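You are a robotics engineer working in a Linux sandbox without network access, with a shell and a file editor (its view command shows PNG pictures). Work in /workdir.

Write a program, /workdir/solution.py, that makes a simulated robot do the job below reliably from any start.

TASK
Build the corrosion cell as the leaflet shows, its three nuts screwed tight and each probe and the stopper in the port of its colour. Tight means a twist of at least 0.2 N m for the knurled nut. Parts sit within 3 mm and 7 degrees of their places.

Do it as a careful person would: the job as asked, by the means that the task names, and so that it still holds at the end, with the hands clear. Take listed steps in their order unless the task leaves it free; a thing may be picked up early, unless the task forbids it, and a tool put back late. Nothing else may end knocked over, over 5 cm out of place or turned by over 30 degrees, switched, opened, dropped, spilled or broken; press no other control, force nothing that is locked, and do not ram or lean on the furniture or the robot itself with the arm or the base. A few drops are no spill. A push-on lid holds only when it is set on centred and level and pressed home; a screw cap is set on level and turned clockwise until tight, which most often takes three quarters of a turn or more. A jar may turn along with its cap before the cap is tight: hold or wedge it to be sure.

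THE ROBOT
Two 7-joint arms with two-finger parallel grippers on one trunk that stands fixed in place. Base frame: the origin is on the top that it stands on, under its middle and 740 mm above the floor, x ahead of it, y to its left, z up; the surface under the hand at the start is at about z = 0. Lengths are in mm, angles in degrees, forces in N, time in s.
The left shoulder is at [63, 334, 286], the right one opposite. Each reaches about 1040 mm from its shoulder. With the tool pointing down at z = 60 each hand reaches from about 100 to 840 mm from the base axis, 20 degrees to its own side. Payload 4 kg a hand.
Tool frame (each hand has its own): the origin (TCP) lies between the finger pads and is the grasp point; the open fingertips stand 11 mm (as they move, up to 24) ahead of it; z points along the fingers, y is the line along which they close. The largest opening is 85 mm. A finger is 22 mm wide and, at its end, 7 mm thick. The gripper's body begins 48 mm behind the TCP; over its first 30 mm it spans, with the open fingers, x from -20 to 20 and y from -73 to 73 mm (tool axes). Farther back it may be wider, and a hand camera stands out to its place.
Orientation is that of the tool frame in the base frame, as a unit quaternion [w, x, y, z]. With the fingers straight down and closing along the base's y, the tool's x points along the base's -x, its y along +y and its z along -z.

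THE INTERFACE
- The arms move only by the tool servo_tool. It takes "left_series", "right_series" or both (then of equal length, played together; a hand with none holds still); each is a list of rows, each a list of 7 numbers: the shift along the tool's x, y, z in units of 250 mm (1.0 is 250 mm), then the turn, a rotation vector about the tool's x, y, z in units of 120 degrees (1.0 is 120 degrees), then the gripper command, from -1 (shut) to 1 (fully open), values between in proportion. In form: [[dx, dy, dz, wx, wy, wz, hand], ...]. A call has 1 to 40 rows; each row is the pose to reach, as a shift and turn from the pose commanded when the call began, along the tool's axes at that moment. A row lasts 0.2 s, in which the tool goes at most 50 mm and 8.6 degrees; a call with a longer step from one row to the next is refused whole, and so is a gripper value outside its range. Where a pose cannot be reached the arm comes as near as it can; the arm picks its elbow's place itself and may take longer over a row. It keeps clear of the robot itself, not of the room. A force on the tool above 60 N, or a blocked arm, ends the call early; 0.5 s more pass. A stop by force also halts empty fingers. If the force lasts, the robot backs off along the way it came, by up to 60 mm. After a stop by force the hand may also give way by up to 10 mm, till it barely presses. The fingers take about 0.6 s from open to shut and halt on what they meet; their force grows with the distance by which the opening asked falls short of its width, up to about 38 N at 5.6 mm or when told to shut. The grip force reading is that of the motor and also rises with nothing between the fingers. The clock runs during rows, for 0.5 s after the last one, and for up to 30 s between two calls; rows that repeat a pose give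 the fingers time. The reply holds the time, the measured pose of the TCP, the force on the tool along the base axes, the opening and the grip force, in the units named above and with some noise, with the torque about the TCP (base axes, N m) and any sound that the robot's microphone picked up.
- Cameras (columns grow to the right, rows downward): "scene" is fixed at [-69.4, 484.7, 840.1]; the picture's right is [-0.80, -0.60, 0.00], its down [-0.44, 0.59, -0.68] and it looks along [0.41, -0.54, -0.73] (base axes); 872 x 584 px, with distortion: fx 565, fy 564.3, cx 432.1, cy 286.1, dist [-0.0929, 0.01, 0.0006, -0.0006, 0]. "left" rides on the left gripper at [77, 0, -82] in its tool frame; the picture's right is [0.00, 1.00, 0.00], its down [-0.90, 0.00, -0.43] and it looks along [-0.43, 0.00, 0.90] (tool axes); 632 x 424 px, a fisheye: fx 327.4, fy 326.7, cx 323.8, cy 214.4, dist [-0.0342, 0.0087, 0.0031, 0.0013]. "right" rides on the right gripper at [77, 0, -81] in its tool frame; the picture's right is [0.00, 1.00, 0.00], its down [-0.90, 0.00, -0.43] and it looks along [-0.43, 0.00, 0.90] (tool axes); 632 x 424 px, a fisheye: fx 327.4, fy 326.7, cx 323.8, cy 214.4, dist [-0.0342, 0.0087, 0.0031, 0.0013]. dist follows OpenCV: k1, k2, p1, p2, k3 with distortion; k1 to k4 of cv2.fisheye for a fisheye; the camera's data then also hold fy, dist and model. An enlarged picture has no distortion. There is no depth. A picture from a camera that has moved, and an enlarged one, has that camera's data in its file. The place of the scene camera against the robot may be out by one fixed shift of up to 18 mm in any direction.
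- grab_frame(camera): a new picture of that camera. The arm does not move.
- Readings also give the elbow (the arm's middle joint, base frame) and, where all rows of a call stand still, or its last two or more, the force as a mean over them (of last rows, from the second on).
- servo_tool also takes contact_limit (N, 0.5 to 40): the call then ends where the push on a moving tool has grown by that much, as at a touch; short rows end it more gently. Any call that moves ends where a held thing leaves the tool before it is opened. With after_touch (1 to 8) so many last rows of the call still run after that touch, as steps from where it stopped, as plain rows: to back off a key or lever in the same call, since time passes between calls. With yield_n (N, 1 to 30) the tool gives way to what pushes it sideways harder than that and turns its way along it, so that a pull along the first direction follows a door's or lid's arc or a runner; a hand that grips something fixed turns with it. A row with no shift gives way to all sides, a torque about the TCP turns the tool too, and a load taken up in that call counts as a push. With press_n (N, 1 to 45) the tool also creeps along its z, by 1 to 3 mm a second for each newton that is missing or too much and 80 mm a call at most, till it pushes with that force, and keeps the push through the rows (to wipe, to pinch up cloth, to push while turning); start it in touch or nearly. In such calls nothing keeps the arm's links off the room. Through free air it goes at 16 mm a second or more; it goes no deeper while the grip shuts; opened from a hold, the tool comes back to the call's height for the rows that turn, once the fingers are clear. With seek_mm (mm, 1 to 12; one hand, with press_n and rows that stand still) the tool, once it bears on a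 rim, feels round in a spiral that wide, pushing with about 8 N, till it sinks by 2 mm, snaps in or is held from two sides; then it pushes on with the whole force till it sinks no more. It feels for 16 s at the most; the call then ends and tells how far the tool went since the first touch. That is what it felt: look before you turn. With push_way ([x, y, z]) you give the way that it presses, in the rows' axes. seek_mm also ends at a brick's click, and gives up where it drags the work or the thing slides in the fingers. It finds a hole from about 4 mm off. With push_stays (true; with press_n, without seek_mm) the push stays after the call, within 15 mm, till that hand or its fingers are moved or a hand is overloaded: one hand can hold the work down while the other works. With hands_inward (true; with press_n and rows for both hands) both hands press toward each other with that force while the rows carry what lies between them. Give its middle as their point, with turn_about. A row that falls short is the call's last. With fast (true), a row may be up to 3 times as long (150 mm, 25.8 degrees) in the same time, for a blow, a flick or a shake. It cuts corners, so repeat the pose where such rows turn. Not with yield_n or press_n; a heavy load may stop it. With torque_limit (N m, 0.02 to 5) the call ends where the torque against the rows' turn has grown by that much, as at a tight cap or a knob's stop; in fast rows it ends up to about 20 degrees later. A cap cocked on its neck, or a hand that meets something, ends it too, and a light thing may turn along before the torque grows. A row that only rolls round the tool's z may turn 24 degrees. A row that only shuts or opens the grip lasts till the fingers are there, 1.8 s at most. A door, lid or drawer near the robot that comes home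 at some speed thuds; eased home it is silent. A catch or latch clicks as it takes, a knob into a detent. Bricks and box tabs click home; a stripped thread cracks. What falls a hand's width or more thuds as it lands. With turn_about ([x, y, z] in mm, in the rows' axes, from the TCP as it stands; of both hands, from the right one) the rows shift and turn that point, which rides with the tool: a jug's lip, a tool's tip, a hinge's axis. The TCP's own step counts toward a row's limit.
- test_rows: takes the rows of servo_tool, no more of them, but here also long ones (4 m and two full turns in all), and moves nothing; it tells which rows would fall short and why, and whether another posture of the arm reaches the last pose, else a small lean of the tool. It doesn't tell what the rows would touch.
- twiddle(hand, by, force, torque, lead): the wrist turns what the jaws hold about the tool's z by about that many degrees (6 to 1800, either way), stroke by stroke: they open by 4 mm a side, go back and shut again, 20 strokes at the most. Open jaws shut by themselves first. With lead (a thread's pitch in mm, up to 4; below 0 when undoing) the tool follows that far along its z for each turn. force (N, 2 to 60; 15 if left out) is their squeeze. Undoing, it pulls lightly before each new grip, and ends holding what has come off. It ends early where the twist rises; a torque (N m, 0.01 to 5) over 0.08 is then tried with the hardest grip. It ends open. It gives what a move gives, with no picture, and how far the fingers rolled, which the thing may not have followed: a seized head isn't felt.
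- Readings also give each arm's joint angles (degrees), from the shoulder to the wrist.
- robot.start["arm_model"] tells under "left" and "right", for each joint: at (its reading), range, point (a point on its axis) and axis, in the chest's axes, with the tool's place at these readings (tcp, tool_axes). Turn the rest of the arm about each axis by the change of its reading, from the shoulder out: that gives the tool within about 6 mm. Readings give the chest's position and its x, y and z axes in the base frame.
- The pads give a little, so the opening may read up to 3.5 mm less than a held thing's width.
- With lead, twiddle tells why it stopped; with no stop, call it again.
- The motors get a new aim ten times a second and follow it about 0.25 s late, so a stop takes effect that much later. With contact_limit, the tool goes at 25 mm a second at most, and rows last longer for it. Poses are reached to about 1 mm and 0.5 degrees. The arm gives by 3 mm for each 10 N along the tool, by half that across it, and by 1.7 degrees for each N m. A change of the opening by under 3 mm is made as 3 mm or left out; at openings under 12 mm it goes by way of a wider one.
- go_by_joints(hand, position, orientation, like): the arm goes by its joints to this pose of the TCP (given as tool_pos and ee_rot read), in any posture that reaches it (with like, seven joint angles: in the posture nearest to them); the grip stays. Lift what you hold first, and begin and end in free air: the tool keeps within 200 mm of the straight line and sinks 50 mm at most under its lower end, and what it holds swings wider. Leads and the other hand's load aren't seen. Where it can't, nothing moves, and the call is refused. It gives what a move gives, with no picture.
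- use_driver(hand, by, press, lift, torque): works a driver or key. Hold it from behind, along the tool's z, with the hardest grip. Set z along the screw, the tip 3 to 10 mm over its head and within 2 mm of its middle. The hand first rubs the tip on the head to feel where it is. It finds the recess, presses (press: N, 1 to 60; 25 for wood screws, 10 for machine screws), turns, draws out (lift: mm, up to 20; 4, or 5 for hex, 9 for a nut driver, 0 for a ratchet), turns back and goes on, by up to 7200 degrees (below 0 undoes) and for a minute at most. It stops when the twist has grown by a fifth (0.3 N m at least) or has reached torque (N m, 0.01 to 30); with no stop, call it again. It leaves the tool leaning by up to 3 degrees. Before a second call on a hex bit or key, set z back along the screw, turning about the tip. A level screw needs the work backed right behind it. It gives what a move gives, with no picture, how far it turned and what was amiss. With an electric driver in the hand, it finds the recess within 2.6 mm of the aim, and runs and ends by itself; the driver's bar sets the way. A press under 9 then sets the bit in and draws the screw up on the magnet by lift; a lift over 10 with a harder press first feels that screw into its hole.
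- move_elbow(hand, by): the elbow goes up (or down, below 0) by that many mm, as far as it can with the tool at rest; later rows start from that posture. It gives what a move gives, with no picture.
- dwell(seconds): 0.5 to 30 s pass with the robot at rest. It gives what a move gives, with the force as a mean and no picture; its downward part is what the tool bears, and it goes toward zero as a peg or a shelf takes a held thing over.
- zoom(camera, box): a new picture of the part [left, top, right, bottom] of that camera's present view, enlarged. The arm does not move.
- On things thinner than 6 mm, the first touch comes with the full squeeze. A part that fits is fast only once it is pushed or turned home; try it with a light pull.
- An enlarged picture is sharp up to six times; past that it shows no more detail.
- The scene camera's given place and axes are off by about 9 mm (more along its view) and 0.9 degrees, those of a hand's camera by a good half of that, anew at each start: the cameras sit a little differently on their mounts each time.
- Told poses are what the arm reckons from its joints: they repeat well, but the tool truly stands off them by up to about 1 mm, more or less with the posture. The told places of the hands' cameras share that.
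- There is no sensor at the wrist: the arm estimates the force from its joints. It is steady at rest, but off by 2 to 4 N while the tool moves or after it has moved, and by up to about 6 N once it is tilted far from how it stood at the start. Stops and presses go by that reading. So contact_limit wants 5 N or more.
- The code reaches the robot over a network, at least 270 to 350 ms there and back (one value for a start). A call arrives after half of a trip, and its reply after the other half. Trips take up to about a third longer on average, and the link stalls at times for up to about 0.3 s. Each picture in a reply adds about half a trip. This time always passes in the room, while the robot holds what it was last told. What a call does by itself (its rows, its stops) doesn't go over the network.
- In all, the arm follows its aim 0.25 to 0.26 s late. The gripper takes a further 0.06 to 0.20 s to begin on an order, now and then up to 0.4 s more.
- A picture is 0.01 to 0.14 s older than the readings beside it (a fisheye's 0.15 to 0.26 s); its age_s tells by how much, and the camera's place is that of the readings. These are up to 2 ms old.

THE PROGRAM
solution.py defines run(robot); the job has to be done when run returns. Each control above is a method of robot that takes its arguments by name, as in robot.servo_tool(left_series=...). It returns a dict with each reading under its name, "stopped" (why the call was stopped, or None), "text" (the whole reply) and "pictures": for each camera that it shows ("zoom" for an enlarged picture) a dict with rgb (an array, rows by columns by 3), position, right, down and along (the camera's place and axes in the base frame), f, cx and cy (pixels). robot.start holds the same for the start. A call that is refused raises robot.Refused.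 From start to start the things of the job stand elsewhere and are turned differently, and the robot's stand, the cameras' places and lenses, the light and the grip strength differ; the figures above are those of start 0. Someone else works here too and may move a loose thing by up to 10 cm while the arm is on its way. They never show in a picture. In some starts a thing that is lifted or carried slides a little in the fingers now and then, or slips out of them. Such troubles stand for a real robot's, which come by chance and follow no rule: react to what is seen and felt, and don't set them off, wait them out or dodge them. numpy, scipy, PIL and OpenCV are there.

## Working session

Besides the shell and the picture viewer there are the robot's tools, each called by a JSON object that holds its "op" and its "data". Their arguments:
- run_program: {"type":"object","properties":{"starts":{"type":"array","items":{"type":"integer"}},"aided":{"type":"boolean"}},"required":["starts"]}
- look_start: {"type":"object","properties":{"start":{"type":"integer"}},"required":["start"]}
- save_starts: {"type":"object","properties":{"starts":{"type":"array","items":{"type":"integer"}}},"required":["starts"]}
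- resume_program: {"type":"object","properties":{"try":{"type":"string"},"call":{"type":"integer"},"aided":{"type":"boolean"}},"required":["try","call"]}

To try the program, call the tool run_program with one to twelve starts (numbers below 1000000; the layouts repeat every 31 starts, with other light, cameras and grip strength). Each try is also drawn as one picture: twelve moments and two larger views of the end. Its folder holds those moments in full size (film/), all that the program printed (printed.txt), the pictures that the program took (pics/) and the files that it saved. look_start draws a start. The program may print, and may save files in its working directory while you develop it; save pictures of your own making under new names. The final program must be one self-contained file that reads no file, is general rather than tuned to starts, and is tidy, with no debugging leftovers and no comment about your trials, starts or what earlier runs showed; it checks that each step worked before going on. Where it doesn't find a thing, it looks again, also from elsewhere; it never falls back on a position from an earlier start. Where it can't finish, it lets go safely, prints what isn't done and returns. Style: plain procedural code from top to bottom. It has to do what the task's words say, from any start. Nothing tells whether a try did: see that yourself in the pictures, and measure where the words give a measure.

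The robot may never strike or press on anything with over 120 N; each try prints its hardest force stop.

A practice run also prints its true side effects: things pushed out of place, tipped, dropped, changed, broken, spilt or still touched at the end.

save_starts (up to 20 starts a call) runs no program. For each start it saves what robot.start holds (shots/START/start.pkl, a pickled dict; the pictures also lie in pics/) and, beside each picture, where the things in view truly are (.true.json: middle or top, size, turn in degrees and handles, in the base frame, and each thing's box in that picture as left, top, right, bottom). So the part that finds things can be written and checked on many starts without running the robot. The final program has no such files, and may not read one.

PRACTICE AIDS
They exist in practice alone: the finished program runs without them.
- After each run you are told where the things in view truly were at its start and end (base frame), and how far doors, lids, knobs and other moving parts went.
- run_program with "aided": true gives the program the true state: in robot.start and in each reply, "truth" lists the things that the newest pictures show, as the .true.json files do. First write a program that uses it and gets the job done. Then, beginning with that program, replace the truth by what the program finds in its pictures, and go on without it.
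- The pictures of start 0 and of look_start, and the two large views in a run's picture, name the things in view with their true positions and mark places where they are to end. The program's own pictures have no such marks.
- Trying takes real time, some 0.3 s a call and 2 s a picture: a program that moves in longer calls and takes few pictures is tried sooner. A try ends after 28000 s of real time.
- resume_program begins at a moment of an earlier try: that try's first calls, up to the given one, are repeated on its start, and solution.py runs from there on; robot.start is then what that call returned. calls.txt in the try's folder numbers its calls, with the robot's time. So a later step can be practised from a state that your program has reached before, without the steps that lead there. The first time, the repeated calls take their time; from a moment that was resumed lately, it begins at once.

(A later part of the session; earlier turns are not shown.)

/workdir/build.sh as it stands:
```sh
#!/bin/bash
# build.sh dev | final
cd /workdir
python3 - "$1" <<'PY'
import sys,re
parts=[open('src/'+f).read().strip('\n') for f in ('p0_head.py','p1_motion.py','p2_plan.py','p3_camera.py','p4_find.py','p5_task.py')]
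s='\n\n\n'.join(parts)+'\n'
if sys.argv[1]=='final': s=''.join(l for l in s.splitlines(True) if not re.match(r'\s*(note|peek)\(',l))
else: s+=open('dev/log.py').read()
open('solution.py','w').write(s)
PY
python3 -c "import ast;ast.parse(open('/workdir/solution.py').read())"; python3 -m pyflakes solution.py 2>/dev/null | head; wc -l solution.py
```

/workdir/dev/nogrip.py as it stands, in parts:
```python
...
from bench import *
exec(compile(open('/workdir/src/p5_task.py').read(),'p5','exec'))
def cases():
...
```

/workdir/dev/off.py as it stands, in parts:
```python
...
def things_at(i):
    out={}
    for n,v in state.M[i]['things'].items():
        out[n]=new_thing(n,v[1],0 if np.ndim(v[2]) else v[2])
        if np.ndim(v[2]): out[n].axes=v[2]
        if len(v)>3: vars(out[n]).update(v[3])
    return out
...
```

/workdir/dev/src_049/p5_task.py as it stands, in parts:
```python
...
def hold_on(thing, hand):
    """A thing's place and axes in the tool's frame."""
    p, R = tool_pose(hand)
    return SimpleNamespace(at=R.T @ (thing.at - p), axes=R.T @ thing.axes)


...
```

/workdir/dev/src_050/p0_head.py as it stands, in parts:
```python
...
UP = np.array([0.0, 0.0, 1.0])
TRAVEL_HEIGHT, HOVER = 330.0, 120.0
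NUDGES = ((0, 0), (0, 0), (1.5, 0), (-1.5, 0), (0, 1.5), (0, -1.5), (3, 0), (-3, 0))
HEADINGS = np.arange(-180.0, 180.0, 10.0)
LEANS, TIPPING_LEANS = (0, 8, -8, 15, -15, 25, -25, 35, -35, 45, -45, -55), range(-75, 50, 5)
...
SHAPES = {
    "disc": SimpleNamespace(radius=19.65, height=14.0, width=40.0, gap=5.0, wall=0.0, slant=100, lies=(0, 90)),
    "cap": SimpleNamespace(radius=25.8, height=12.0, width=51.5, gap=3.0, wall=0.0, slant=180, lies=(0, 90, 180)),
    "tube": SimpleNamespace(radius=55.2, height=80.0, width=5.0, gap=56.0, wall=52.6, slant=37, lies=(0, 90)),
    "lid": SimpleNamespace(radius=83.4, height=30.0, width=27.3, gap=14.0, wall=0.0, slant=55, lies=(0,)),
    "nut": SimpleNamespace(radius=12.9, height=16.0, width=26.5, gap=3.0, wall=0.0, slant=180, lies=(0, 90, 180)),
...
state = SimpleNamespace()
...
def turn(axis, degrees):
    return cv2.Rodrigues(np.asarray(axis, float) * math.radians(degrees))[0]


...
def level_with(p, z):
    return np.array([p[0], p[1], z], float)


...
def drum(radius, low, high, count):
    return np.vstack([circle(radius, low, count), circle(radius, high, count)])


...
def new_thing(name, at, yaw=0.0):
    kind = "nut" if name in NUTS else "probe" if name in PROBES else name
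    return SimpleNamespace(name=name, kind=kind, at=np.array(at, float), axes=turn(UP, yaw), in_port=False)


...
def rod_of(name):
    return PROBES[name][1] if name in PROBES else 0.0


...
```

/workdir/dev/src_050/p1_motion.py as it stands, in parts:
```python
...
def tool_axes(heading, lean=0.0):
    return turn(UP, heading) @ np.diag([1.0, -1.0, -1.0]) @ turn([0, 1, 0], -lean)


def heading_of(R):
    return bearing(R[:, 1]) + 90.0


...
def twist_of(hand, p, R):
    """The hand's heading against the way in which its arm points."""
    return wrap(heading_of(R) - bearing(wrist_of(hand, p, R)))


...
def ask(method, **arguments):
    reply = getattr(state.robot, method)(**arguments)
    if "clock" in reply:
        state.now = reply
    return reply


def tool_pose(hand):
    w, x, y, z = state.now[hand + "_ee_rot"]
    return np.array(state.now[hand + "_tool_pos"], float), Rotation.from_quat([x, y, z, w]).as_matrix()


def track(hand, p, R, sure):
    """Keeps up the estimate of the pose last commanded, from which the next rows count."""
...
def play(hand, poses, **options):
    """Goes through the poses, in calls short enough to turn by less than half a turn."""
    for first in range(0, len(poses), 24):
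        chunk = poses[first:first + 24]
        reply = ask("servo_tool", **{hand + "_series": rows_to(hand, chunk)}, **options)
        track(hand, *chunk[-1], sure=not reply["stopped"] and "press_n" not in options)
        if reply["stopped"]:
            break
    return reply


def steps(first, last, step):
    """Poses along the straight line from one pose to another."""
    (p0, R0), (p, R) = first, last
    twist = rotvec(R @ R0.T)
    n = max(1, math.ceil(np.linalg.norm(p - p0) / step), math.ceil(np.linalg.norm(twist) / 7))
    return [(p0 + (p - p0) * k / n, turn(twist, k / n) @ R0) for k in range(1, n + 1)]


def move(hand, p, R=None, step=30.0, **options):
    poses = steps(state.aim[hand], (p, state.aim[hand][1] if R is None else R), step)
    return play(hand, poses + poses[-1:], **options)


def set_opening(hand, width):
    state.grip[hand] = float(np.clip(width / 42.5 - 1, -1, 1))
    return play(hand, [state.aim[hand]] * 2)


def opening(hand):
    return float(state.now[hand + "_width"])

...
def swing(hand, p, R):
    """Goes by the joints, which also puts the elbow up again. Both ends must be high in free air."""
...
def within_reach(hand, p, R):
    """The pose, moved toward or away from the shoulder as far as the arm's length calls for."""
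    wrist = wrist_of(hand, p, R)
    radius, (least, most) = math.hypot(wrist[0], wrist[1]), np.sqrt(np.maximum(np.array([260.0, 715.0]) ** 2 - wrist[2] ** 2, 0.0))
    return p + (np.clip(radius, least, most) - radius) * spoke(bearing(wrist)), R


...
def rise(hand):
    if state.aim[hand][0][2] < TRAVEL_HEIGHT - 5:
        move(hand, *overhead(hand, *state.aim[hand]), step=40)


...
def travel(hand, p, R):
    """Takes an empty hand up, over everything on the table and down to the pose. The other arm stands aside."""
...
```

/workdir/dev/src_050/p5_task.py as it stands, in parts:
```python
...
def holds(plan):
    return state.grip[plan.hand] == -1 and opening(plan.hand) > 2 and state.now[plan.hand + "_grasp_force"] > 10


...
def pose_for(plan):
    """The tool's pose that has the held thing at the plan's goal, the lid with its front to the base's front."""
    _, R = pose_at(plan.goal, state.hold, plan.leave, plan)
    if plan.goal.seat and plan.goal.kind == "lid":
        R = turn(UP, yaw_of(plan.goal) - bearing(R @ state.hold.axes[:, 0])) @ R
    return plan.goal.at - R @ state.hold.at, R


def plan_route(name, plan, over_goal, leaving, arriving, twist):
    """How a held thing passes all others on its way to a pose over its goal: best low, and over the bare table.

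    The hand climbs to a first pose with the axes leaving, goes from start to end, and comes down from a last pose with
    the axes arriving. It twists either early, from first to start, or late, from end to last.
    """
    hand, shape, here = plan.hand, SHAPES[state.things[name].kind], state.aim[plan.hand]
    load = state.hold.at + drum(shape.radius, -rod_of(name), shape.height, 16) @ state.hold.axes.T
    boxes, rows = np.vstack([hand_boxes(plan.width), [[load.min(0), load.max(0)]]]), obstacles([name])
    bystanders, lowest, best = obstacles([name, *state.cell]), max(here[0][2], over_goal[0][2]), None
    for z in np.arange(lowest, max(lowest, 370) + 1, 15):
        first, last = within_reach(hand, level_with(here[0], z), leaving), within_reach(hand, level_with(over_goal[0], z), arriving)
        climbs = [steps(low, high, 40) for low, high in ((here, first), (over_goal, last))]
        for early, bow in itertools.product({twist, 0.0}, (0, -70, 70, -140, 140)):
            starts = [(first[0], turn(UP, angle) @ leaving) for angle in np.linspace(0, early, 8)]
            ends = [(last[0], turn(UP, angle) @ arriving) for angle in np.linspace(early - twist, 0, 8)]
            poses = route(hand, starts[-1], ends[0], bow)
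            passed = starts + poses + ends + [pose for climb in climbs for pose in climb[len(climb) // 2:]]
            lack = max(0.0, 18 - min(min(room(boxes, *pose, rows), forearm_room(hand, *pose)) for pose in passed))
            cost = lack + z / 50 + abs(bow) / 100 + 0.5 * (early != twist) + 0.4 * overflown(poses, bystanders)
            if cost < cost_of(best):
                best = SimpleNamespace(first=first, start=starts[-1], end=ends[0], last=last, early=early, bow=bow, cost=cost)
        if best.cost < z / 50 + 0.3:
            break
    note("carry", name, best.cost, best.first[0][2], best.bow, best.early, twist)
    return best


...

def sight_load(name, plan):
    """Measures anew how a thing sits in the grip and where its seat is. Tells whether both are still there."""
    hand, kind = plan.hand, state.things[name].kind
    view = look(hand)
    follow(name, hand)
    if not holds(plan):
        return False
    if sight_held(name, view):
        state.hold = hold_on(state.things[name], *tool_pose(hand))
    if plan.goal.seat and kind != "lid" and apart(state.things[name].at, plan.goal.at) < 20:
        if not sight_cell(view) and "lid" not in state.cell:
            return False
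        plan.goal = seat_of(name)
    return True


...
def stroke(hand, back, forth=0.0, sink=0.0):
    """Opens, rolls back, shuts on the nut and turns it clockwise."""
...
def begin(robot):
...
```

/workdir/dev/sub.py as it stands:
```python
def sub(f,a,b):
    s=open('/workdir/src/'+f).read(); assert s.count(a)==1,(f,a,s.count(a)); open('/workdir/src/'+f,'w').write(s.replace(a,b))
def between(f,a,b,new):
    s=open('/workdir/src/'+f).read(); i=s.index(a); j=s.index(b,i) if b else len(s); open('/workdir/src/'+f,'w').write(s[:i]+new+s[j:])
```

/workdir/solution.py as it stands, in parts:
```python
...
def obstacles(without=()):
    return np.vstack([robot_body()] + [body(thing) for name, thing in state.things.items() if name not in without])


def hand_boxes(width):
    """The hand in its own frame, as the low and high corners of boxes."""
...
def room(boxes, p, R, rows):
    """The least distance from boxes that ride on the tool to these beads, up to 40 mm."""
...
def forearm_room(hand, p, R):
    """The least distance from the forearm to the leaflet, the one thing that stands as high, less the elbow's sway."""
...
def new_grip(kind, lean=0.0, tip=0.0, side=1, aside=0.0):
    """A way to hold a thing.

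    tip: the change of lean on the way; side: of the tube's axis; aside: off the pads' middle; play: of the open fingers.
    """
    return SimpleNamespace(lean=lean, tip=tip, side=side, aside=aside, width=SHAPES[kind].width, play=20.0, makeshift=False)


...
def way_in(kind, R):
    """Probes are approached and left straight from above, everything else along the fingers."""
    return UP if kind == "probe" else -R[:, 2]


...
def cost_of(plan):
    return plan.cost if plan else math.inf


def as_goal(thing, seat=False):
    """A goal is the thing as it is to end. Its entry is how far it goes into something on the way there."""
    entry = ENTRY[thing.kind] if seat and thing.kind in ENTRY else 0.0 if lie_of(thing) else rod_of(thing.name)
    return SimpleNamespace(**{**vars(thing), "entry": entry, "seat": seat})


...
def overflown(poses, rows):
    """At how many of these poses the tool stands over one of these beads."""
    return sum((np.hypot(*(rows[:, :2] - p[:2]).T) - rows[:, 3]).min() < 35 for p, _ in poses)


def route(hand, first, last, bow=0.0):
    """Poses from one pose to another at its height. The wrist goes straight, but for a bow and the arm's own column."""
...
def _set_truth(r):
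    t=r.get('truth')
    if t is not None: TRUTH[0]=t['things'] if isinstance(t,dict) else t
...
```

```bash
cd /workdir; export OMP_NUM_THREADS=1; python3 - <<'E'
import sys; sys.path.insert(0,'dev')
from sub import *
sub('p1_motion.py','''        track(hand, *chunk[-1], sure=not reply["stopped"] and "press_n" not in options)
        if reply["stopped"]:
''','''        if OUT_OF_REACH in reply["text"]:
            reply["stopped"] = OUT_OF_REACH
        track(hand, *chunk[-1], sure=not reply["stopped"] and "press_n" not in options)
        if reply["stopped"]:
''')
between('p1_motion.py','def move(hand','def set_opening','''def move(hand, p, R=None, step=30.0, **options):
    """Goes straight to a pose. Where the arm falls short, it tries once more with the elbow raised."""
    goal = (p, state.aim[hand][1] if R is None else R)
    reply = play(hand, steps(state.aim[hand], goal, step) + [goal], **options)
    if reply["stopped"] == OUT_OF_REACH and abs(reply[hand + "_joint angles"][2]) > 20:
        ask("move_elbow", hand=hand, by=250)
        track(hand, *goal, sure=False)
        reply = play(hand, steps(state.aim[hand], goal, step) + [goal], **options)
    return reply


''')
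sub('p0_head.py','TRAVEL_HEIGHT, HOVER = 330.0, 120.0\n','TRAVEL_HEIGHT, HOVER = 330.0, 120.0\nOUT_OF_REACH = "out of reach"\n')
between('p5_task.py','def plan_route(','def sight_load','''def plan_route(name, plan, over_goal, upright):
    """How a held thing passes all others on its way to a pose over its goal: best low, and over the bare table.

    The hand climbs to a first pose, goes from start to end, upright or leaning as it is, and comes down from a last pose.
    It twists either early, from first to start, or late, from end to last.
    """
    hand, shape, here = plan.hand, SHAPES[state.things[name].kind], state.aim[plan.hand]
    leaving, arriving = [tool_axes(heading_of(R)) if upright else R for _, R in (here, over_goal)]
    twist = twist_of(hand, over_goal[0], arriving) - twist_of(hand, here[0], leaving)
    twist = twist if (upright or not plan.lean) and abs(twist) > 40 else 0.0
    load = state.hold.at + drum(shape.radius, -rod_of(name), shape.height, 16) @ state.hold.axes.T
    boxes, rows = np.vstack([hand_boxes(plan.width), [[load.min(0), load.max(0)]]]), obstacles([name])
    bystanders, lowest, best = obstacles([name, *state.cell]), max(here[0][2], over_goal[0][2]), None
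    for z in np.arange(lowest, max(lowest, 370) + 1, 15):
        first, last = within_reach(hand, level_with(here[0], z), leaving), within_reach(hand, level_with(over_goal[0], z), arriving)
        climbs = [steps(low, high, 40) for low, high in ((here, first), (over_goal, last))]
        for early, bow in itertools.product({twist, 0.0}, (0, -70, 70, -140, 140)):
            starts = [(first[0], turn(UP, angle) @ leaving) for angle in np.linspace(0, early, 8)]
            ends = [(last[0], turn(UP, angle) @ arriving) for angle in np.linspace(early - twist, 0, 8)]
            poses = route(hand, starts[-1], ends[0], bow)
            passed = starts + poses + ends + [pose for climb in climbs for pose in climb[len(climb) // 2:]]
            lack = max(0.0, 18 - min(min(room(boxes, *pose, rows), forearm_room(hand, *pose)) for pose in passed))
            cost = lack + z / 50 + abs(bow) / 100 + 0.5 * (early != twist) + 0.4 * overflown(poses, bystanders)
            if cost < cost_of(best):
                best = SimpleNamespace(first=first, start=starts[-1], end=ends[0], last=last, climbs=upright and plan.lean or z > here[0][2] + 2,
                                       early=early, late=twist - early, bow=bow, lack=lack, cost=cost)
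        if best.cost < z / 50 + 0.3:
            break
    note("carry", name, best.cost, best.first[0][2], best.bow, best.early, twist)
    return best


def carry(name, plan):
    """Takes a held thing to a place over its goal. Tells whether it got there."""
    hand, (p, R) = plan.hand, pose_for(plan)
    p = p + max(plan.goal.entry + 50, 110 - plan.goal.at[2]) * way_in(plan.goal.kind, R)
    way = plan_route(name, plan, (p, R), upright=bool(plan.tip))
    if way.lack > 10 and plan.lean and not plan.tip:
        way = min(way, plan_route(name, plan, (p, R), upright=True), key=cost_of)
    going = not (way.climbs and move(hand, *way.first, step=25)["stopped"])
    if going and way.early:
        going = swing(hand, *way.start) and holds(plan)
    going = going and not play(hand, route(hand, state.aim[hand], way.end, way.bow))["stopped"]
    if going and way.late:
        going = swing(hand, *way.last) and holds(plan)
    if going:
        move(hand, p, R, step=25)
    return going and holds(plan) and np.linalg.norm(tool_pose(hand)[0] - p) < 10


''')
E
cat > /tmp/t314.py <<'E'
import sys; sys.path.insert(0,'/workdir/dev')
from nogrip import *
def note(*a): print(*a)
M=load('050_start314'); state.things=things_at(118); state.cell=['base','disc','cap','tube','lid','first nut','second nut']
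t=state.things['third nut']; g=as_goal(new_thing('third nut',[430,180,0]))
plan=SimpleNamespace(**vars(new_grip('nut',35)),hand='right',take=-100,leave=160,goal=g)
p,R=np.array([141.1,-468.2,119.1]),tool_axes(-100,35); state.aim={'right':(p,R)}; state.hold=hold_on(t,p,R)
p,R=pose_for(plan); p=p+110*way_in('nut',R)
for u in (False,True): print(plan_route('third nut',plan,(p,R),u).lack)
E
python3 /tmp/t314.py
cat > dev/exp_elbow.py <<'E'


def run(robot):
    _set_truth(robot.start); begin(robot); h='right'
    try:
        p=np.array([280,24.7,165.]); R=tool_axes(60)
        travel(h,p,R); set_opening(h,40)
        r=ask('move_elbow',hand=h,by=250); print(r['text'][:600])
        stroke(h,90,180); set_opening(h,40)
        for k in range(3):
            move(h,p,R@turn(UP,-30)); stroke(h,0,60); set_opening(h,40)
        print(state.now['right_joint angles'],state.now['right_elbow'])
        r=move(h,p+60*UP,step=15); print(r['stopped'],r['right_tool_pos'],r['right_joint angles'],r['right_elbow'])
        rise(h); print(state.now['right_tool_pos'],state.now['right_joint angles'])
    except Exception:
        traceback.print_exc(file=_LOG); _LOG.flush(); print('CRASH')
E
./build.sh dev; cat dev/exp_elbow.py >> solution.py
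```

```text
67.84795786981411
0.0
2026 solution.py
```

{"op": "run_program", "data": {"starts": [325], "aided": true}}

```text
start 325: the program ran to its end; ended at 55 s after 18 calls; force stops 0; side effects: none; picture: runs/051_start325/film.png
truly, at the start (base frame, mm): cell base middle [212.0, 30.0, 61.0], turned 15.0 degrees; polished sample disc middle [328.0, 368.0, 7.0], turned -52.0 degrees; masking cap middle [130.0, 427.0, 6.0], turned 159.0 degrees; cell tube middle [202.0, 233.0, 40.0], turned 163.0 degrees; cell lid middle [505.0, 274.0, 15.0], turned 97.0 degrees; graphite electrode middle [224.0, -181.0, 84.0], turned -156.0 degrees; graphite electrode middle [217.0, -293.0, 84.0], turned -156.0 degrees; gas tube middle [196.0, -248.0, 82.0], turned -156.0 degrees; temperature probe middle [264.0, -272.0, 88.0], turned -156.0 degrees; port stopper middle [176.0, -202.0, 105.0], turned -156.0 degrees; reference electrode middle [244.0, -227.0, 72.0], turned -156.0 degrees; knurled nut middle [355.0, 15.0, 8.0], turned 91.0 degrees; knurled nut middle [433.0, -77.0, 8.0], turned 65.0 degrees; knurled nut middle [341.0, -271.0, 8.0], turned -62.0 degrees; electrode holder middle [220.0, -237.0, 50.0], turned -66.0 degrees; leaflet middle [581.0, -95.0, 133.0], turned -92.0 degrees
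truly, at the end (base frame, mm): cell base middle [212.0, 30.0, 61.0], turned 15.0 degrees; polished sample disc middle [328.0, 368.0, 7.0], turned -52.0 degrees; masking cap middle [130.0, 427.0, 6.0], turned 159.0 degrees; cell tube middle [202.0, 233.0, 40.0], turned 163.0 degrees; cell lid middle [505.0, 274.0, 15.0], turned 97.0 degrees; graphite electrode middle [224.0, -181.0, 84.0], turned -156.0 degrees; graphite electrode middle [217.0, -293.0, 84.0], turned -156.0 degrees; gas tube middle [196.0, -248.0, 82.0], turned -156.0 degrees; temperature probe middle [264.0, -272.0, 88.0], turned -156.0 degrees; port stopper middle [176.0, -202.0, 105.0], turned -156.0 degrees; reference electrode middle [244.0, -227.0, 72.0], turned -156.0 degrees; knurled nut middle [355.0, 15.0, 8.0], turned 91.0 degrees; knurled nut middle [433.0, -77.0, 8.0], turned 65.0 degrees; knurled nut middle [341.0, -271.0, 8.0], turned -62.0 degrees; electrode holder middle [220.0, -237.0, 50.0], turned -66.0 degrees; leaflet middle [581.0, -95.0, 133.0], turned -92.0 degrees
clock: 20.9
left_tool_pos: [328.1, 554.8, 419.7]
left_ee_rot: [0.002, 0.94, 0.34, 0.0]
left_wrist_force: [0.4, -2.1, 0.6]
left_torque: [0.4, 0.14, 0.08]
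left_width: 85.2
left_grasp_force: 0.1
left_joint angles: [-36.6, 4.9, 4.3, 80.7, -0.5, 94.5, 1.0]
left_elbow: [86.1, 355.9, 704.9]
right_tool_pos: [280.7, 25.0, 164.7]
right_ee_rot: [-0.002, 0.866, 0.501, -0.001]
right_wrist_force: [1.2, 1.3, 0.5]
right_torque: [-0.08, 0.22, 0.1]
right_width: 40.0
right_grasp_force: 0.2
right_joint angles: [57.1, 24.1, -0.9, 104.4, 0.1, 51.5, 2.2]
right_elbow: [158.0, -188.9, 670.0]
right hand out of reach, a
[106.9, 51.7, 88.1, 106.1, -53.0, 78.6, 24.7] [-26.0, -6.9, 542.1]
None [280.3, 24.4, 225.0] [108.5, 47.1, 92.5, 100.3, -47.2, 84.8, 20.7] [-28.0, -29.8, 568.0]
[280.1, 24.6, 330.5] [109.2, 40.6, 98.1, 86.5, -40.5, 97.8, 14.6]
```

```bash
cd /workdir; grep -a "move_" runs/051_start325/log.txt | cut -c1-400; cat > dev/exp_elbow.py <<'E'


def run(robot):
    _set_truth(robot.start); begin(robot); h='right'
    try:
        p=np.array([280,24.7,152.]); R=tool_axes(60)
        travel(h,p,R); set_opening(h,40)
        stroke(h,90,180); set_opening(h,40)
        for k in range(5):
            move(h,p,R@turn(UP,-30)); stroke(h,0,60); set_opening(h,40); print(state.now['right_joint angles'],state.now['right_elbow'])
        r=move(h,p+60*UP,step=15); print(r['stopped'],r['right_tool_pos'],r['right_joint angles'],r['right_elbow'])
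        r=ask('move_elbow',hand=h,by=250); print(r['stopped'],r['right_tool_pos'],r['right_joint angles'],r['right_elbow'])
        rise(h); print(state.now['right_tool_pos'],state.now['right_joint angles'])
    except Exception:
        traceback.print_exc(file=_LOG); _LOG.flush(); print('CRASH')
E
./build.sh dev; cat dev/exp_elbow.py >> solution.py
```

```text
   5 move_ r [280.7, 25.0, 164.7] F [1.2, 1.3, 0.5] Tz 0.1 w 40.0 0.2 j [57, 24, -1, 104, 0, 52, 2] {'by': 250} ['right hand out of reach, approached as far as the arm can: row 1']
2026 solution.py
```

{"op": "run_program", "data": {"starts": [325], "aided": true}}

```text
start 325: the program ran to its end; ended at 72 s after 24 calls; force stops 0; side effects: none; picture: runs/052_start325/film.png
truly, at the start (base frame, mm): cell base middle [212.0, 30.0, 61.0], turned 15.0 degrees; polished sample disc middle [328.0, 368.0, 7.0], turned -52.0 degrees; masking cap middle [130.0, 427.0, 6.0], turned 159.0 degrees; cell tube middle [202.0, 233.0, 40.0], turned 163.0 degrees; cell lid middle [505.0, 274.0, 15.0], turned 97.0 degrees; graphite electrode middle [224.0, -181.0, 84.0], turned -156.0 degrees; graphite electrode middle [217.0, -293.0, 84.0], turned -156.0 degrees; gas tube middle [196.0, -248.0, 82.0], turned -156.0 degrees; temperature probe middle [264.0, -272.0, 88.0], turned -156.0 degrees; port stopper middle [176.0, -202.0, 105.0], turned -156.0 degrees; reference electrode middle [244.0, -227.0, 72.0], turned -156.0 degrees; knurled nut middle [355.0, 15.0, 8.0], turned 91.0 degrees; knurled nut middle [433.0, -77.0, 8.0], turned 65.0 degrees; knurled nut middle [341.0, -271.0, 8.0], turned -62.0 degrees; electrode holder middle [220.0, -237.0, 50.0], turned -66.0 degrees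; leaflet middle [581.0, -95.0, 133.0], turned -92.0 degrees
truly, at the end (base frame, mm): cell base middle [212.0, 30.0, 61.0], turned 15.0 degrees; polished sample disc middle [328.0, 368.0, 7.0], turned -52.0 degrees; masking cap middle [130.0, 427.0, 6.0], turned 159.0 degrees; cell tube middle [202.0, 233.0, 40.0], turned 163.0 degrees; cell lid middle [505.0, 274.0, 15.0], turned 97.0 degrees; graphite electrode middle [224.0, -181.0, 84.0], turned -156.0 degrees; graphite electrode middle [217.0, -293.0, 84.0], turned -156.0 degrees; gas tube middle [196.0, -248.0, 82.0], turned -156.0 degrees; temperature probe middle [264.0, -272.0, 88.0], turned -156.0 degrees; port stopper middle [176.0, -202.0, 105.0], turned -156.0 degrees; reference electrode middle [244.0, -227.0, 72.0], turned -156.0 degrees; knurled nut middle [355.0, 15.0, 8.0], turned 91.0 degrees; knurled nut middle [433.0, -77.0, 8.0], turned 65.0 degrees; knurled nut middle [341.0, -271.0, 8.0], turned -62.0 degrees; electrode holder middle [220.0, -237.0, 50.0], turned -66.0 degrees; leaflet middle [581.0, -95.0, 133.0], turned -92.0 degrees
[104.8, 45.7, 78.2, 107.4, -48.5, 69.7, 20.1] [-7.9, -32.2, 575.0]
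[106.2, 50.4, 84.4, 107.2, -52.6, 74.9, 23.9] [-20.9, -12.0, 548.9]
[106.3, 53.0, 87.2, 106.9, -54.6, 77.8, 25.7] [-24.8, 0.0, 534.1]
[106.5, 52.9, 87.4, 107.4, -54.8, 77.5, 26.2] [-24.8, -1.0, 534.9]
[106.5, 53.4, 87.9, 107.4, -55.2, 78.0, 26.1] [-26.0, 1.0, 532.1]
None [279.7, 24.4, 211.7] [108.3, 48.0, 91.8, 102.0, -48.6, 83.3, 21.6] [-27.9, -24.9, 562.8]
None [279.9, 24.5, 211.8] [79.0, 21.4, 28.8, 100.8, -11.7, 60.7, -16.3] [96.0, -176.9, 676.1]
[279.9, 24.9, 329.7] [79.4, 15.4, 28.7, 85.8, -7.5, 80.7, -20.5]
```

```bash
cd /workdir; tail -22 runs/052_start325/log.txt | cut -c1-400
```

```text
   3 servo r [280.4, 24.4, 151.4] F [0.0, 1.0, 1.0] Tz 0.12 w 85.2 0.0 j [56, 25, -3, 106, 1, 49, 1]  
   4 servo r [280.2, 24.5, 151.8] F [0.0, 1.0, 1.0] Tz 0.13 w 40.0 0.0 j [56, 25, -3, 106, 1, 49, 0]  
   5 servo r [280.2, 25.1, 152.4] F [-0.6, 0.4, -0.6] Tz 0.05 w 0.0 24.1 j [101, 39, 68, 107, -41, 63, -47]  
   6 servo r [280.4, 25.0, 152.4] F [-0.9, 0.8, -0.1] Tz 0.01 w 40.0 0.1 j [101, 39, 68, 107, -41, 63, -47]  
   7 servo r [279.9, 24.5, 151.5] F [0.1, 1.2, -0.7] Tz -0.03 w 40.0 0.0 j [83, 28, 36, 106, -20, 52, 52]  
   8 servo r [279.7, 24.5, 151.5] F [1.2, 0.5, 1.7] Tz 0.04 w 0.0 25.8 j [105, 46, 78, 107, -49, 70, 20]  
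   9 servo r [279.8, 24.4, 151.6] F [1.1, 0.6, 1.7] Tz 0.05 w 40.0 0.0 j [105, 46, 78, 107, -48, 70, 20]  
   10 servo r [280.1, 24.8, 151.9] F [0.6, 1.4, 0.7] Tz -0.01 w 40.0 0.1 j [99, 37, 64, 107, -38, 61, 70]  
   11 servo r [279.5, 24.7, 151.4] F [0.0, -0.6, 0.4] Tz 0.09 w 0.0 25.9 j [106, 51, 84, 107, -53, 75, 24]  
   12 servo r [279.6, 24.7, 152.8] F [0.4, -0.6, -0.8] Tz 0.11 w 40.0 0.1 j [106, 50, 84, 107, -53, 75, 24]  
   13 servo r [280.1, 24.6, 151.9] F [0.7, 1.0, 1.2] Tz 0.07 w 40.0 0.0 j [102, 41, 71, 107, -43, 65, 74]  
   14 servo r [280.2, 25.1, 152.1] F [0.3, 0.3, -0.2] Tz 0.0 w 0.0 25.7 j [106, 53, 87, 107, -55, 78, 26]  
   15 servo r [280.3, 25.0, 152.0] F [0.3, 0.3, -0.2] Tz -0.01 w 40.0 0.1 j [106, 53, 87, 107, -55, 78, 26]  
   16 servo r [280.3, 24.7, 152.1] F [1.3, 1.3, 0.4] Tz 0.0 w 40.0 0.1 j [104, 44, 75, 107, -46, 68, 78]  
   17 servo r [279.6, 24.5, 152.2] F [1.4, 1.1, 0.9] Tz 0.13 w 0.0 25.6 j [106, 53, 87, 107, -55, 78, 26]  
   18 servo r [279.6, 24.5, 152.2] F [1.4, 1.0, 0.9] Tz 0.13 w 40.0 0.1 j [106, 53, 87, 107, -55, 78, 26]  
   19 servo r [279.9, 24.2, 151.4] F [0.6, 2.7, 1.1] Tz -0.01 w 40.0 0.1 j [104, 44, 75, 107, -46, 68, 78]  
   20 servo r [280.0, 24.6, 152.1] F [0.2, 1.4, 2.3] Tz 0.07 w 0.0 25.5 j [106, 53, 88, 107, -55, 78, 26]  
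   21 servo r [279.8, 24.6, 152.0] F [0.3, 1.4, 2.3] Tz 0.07 w 40.0 0.0 j [106, 53, 88, 107, -55, 78, 26]  
   22 servo r [279.7, 24.4, 211.7] F [-0.3, -0.5, -2.2] Tz -0.1 w 40.0 0.0 j [108, 48, 92, 102, -49, 83, 22]  
   23 move_ r [279.9, 24.5, 211.8] F [-0.9, 0.7, 0.4] Tz 0.14 w 40.0 0.1 j [79, 21, 29, 101, -12, 61, -16] {'by': 250} ['right hand out of reach, approached as far as the arm can: row 1']
   24 servo r [279.9, 24.9, 329.7] F [0.3, 0.6, 1.3] Tz 0.04 w 40.0 0.1 j [79, 15, 29, 86, -8, 81, -20]  
```

```bash
cd /workdir && ls && cat build.sh && wc -l src/*
```

```text
build.sh
dev
old
pics
runs
shots
solution.py
src
start0
#!/bin/bash
# build.sh dev | final
cd /workdir
python3 - "$1" <<'PY'
import sys,re
parts=[open('src/'+f).read().strip('\n') for f in ('p0_head.py','p1_motion.py','p2_plan.py','p3_camera.py','p4_find.py','p5_task.py')]
s='\n\n\n'.join(parts)+'\n'
if sys.argv[1]=='final': s=''.join(l for l in s.splitlines(True) if not re.match(r'\s*(note|peek)\(',l))
else: s+=open('dev/log.py').read()
open('solution.py','w').write(s)
PY
python3 -c "import ast;ast.parse(open('/workdir/solution.py').read())"; python3 -m pyflakes solution.py 2>/dev/null | head; wc -l solution.py
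  210 src/p0_head.py
  177 src/p1_motion.py
  384 src/p2_plan.py
  325 src/p3_camera.py
  415 src/p4_find.py
  456 src/p5_task.py
 1967 total
```

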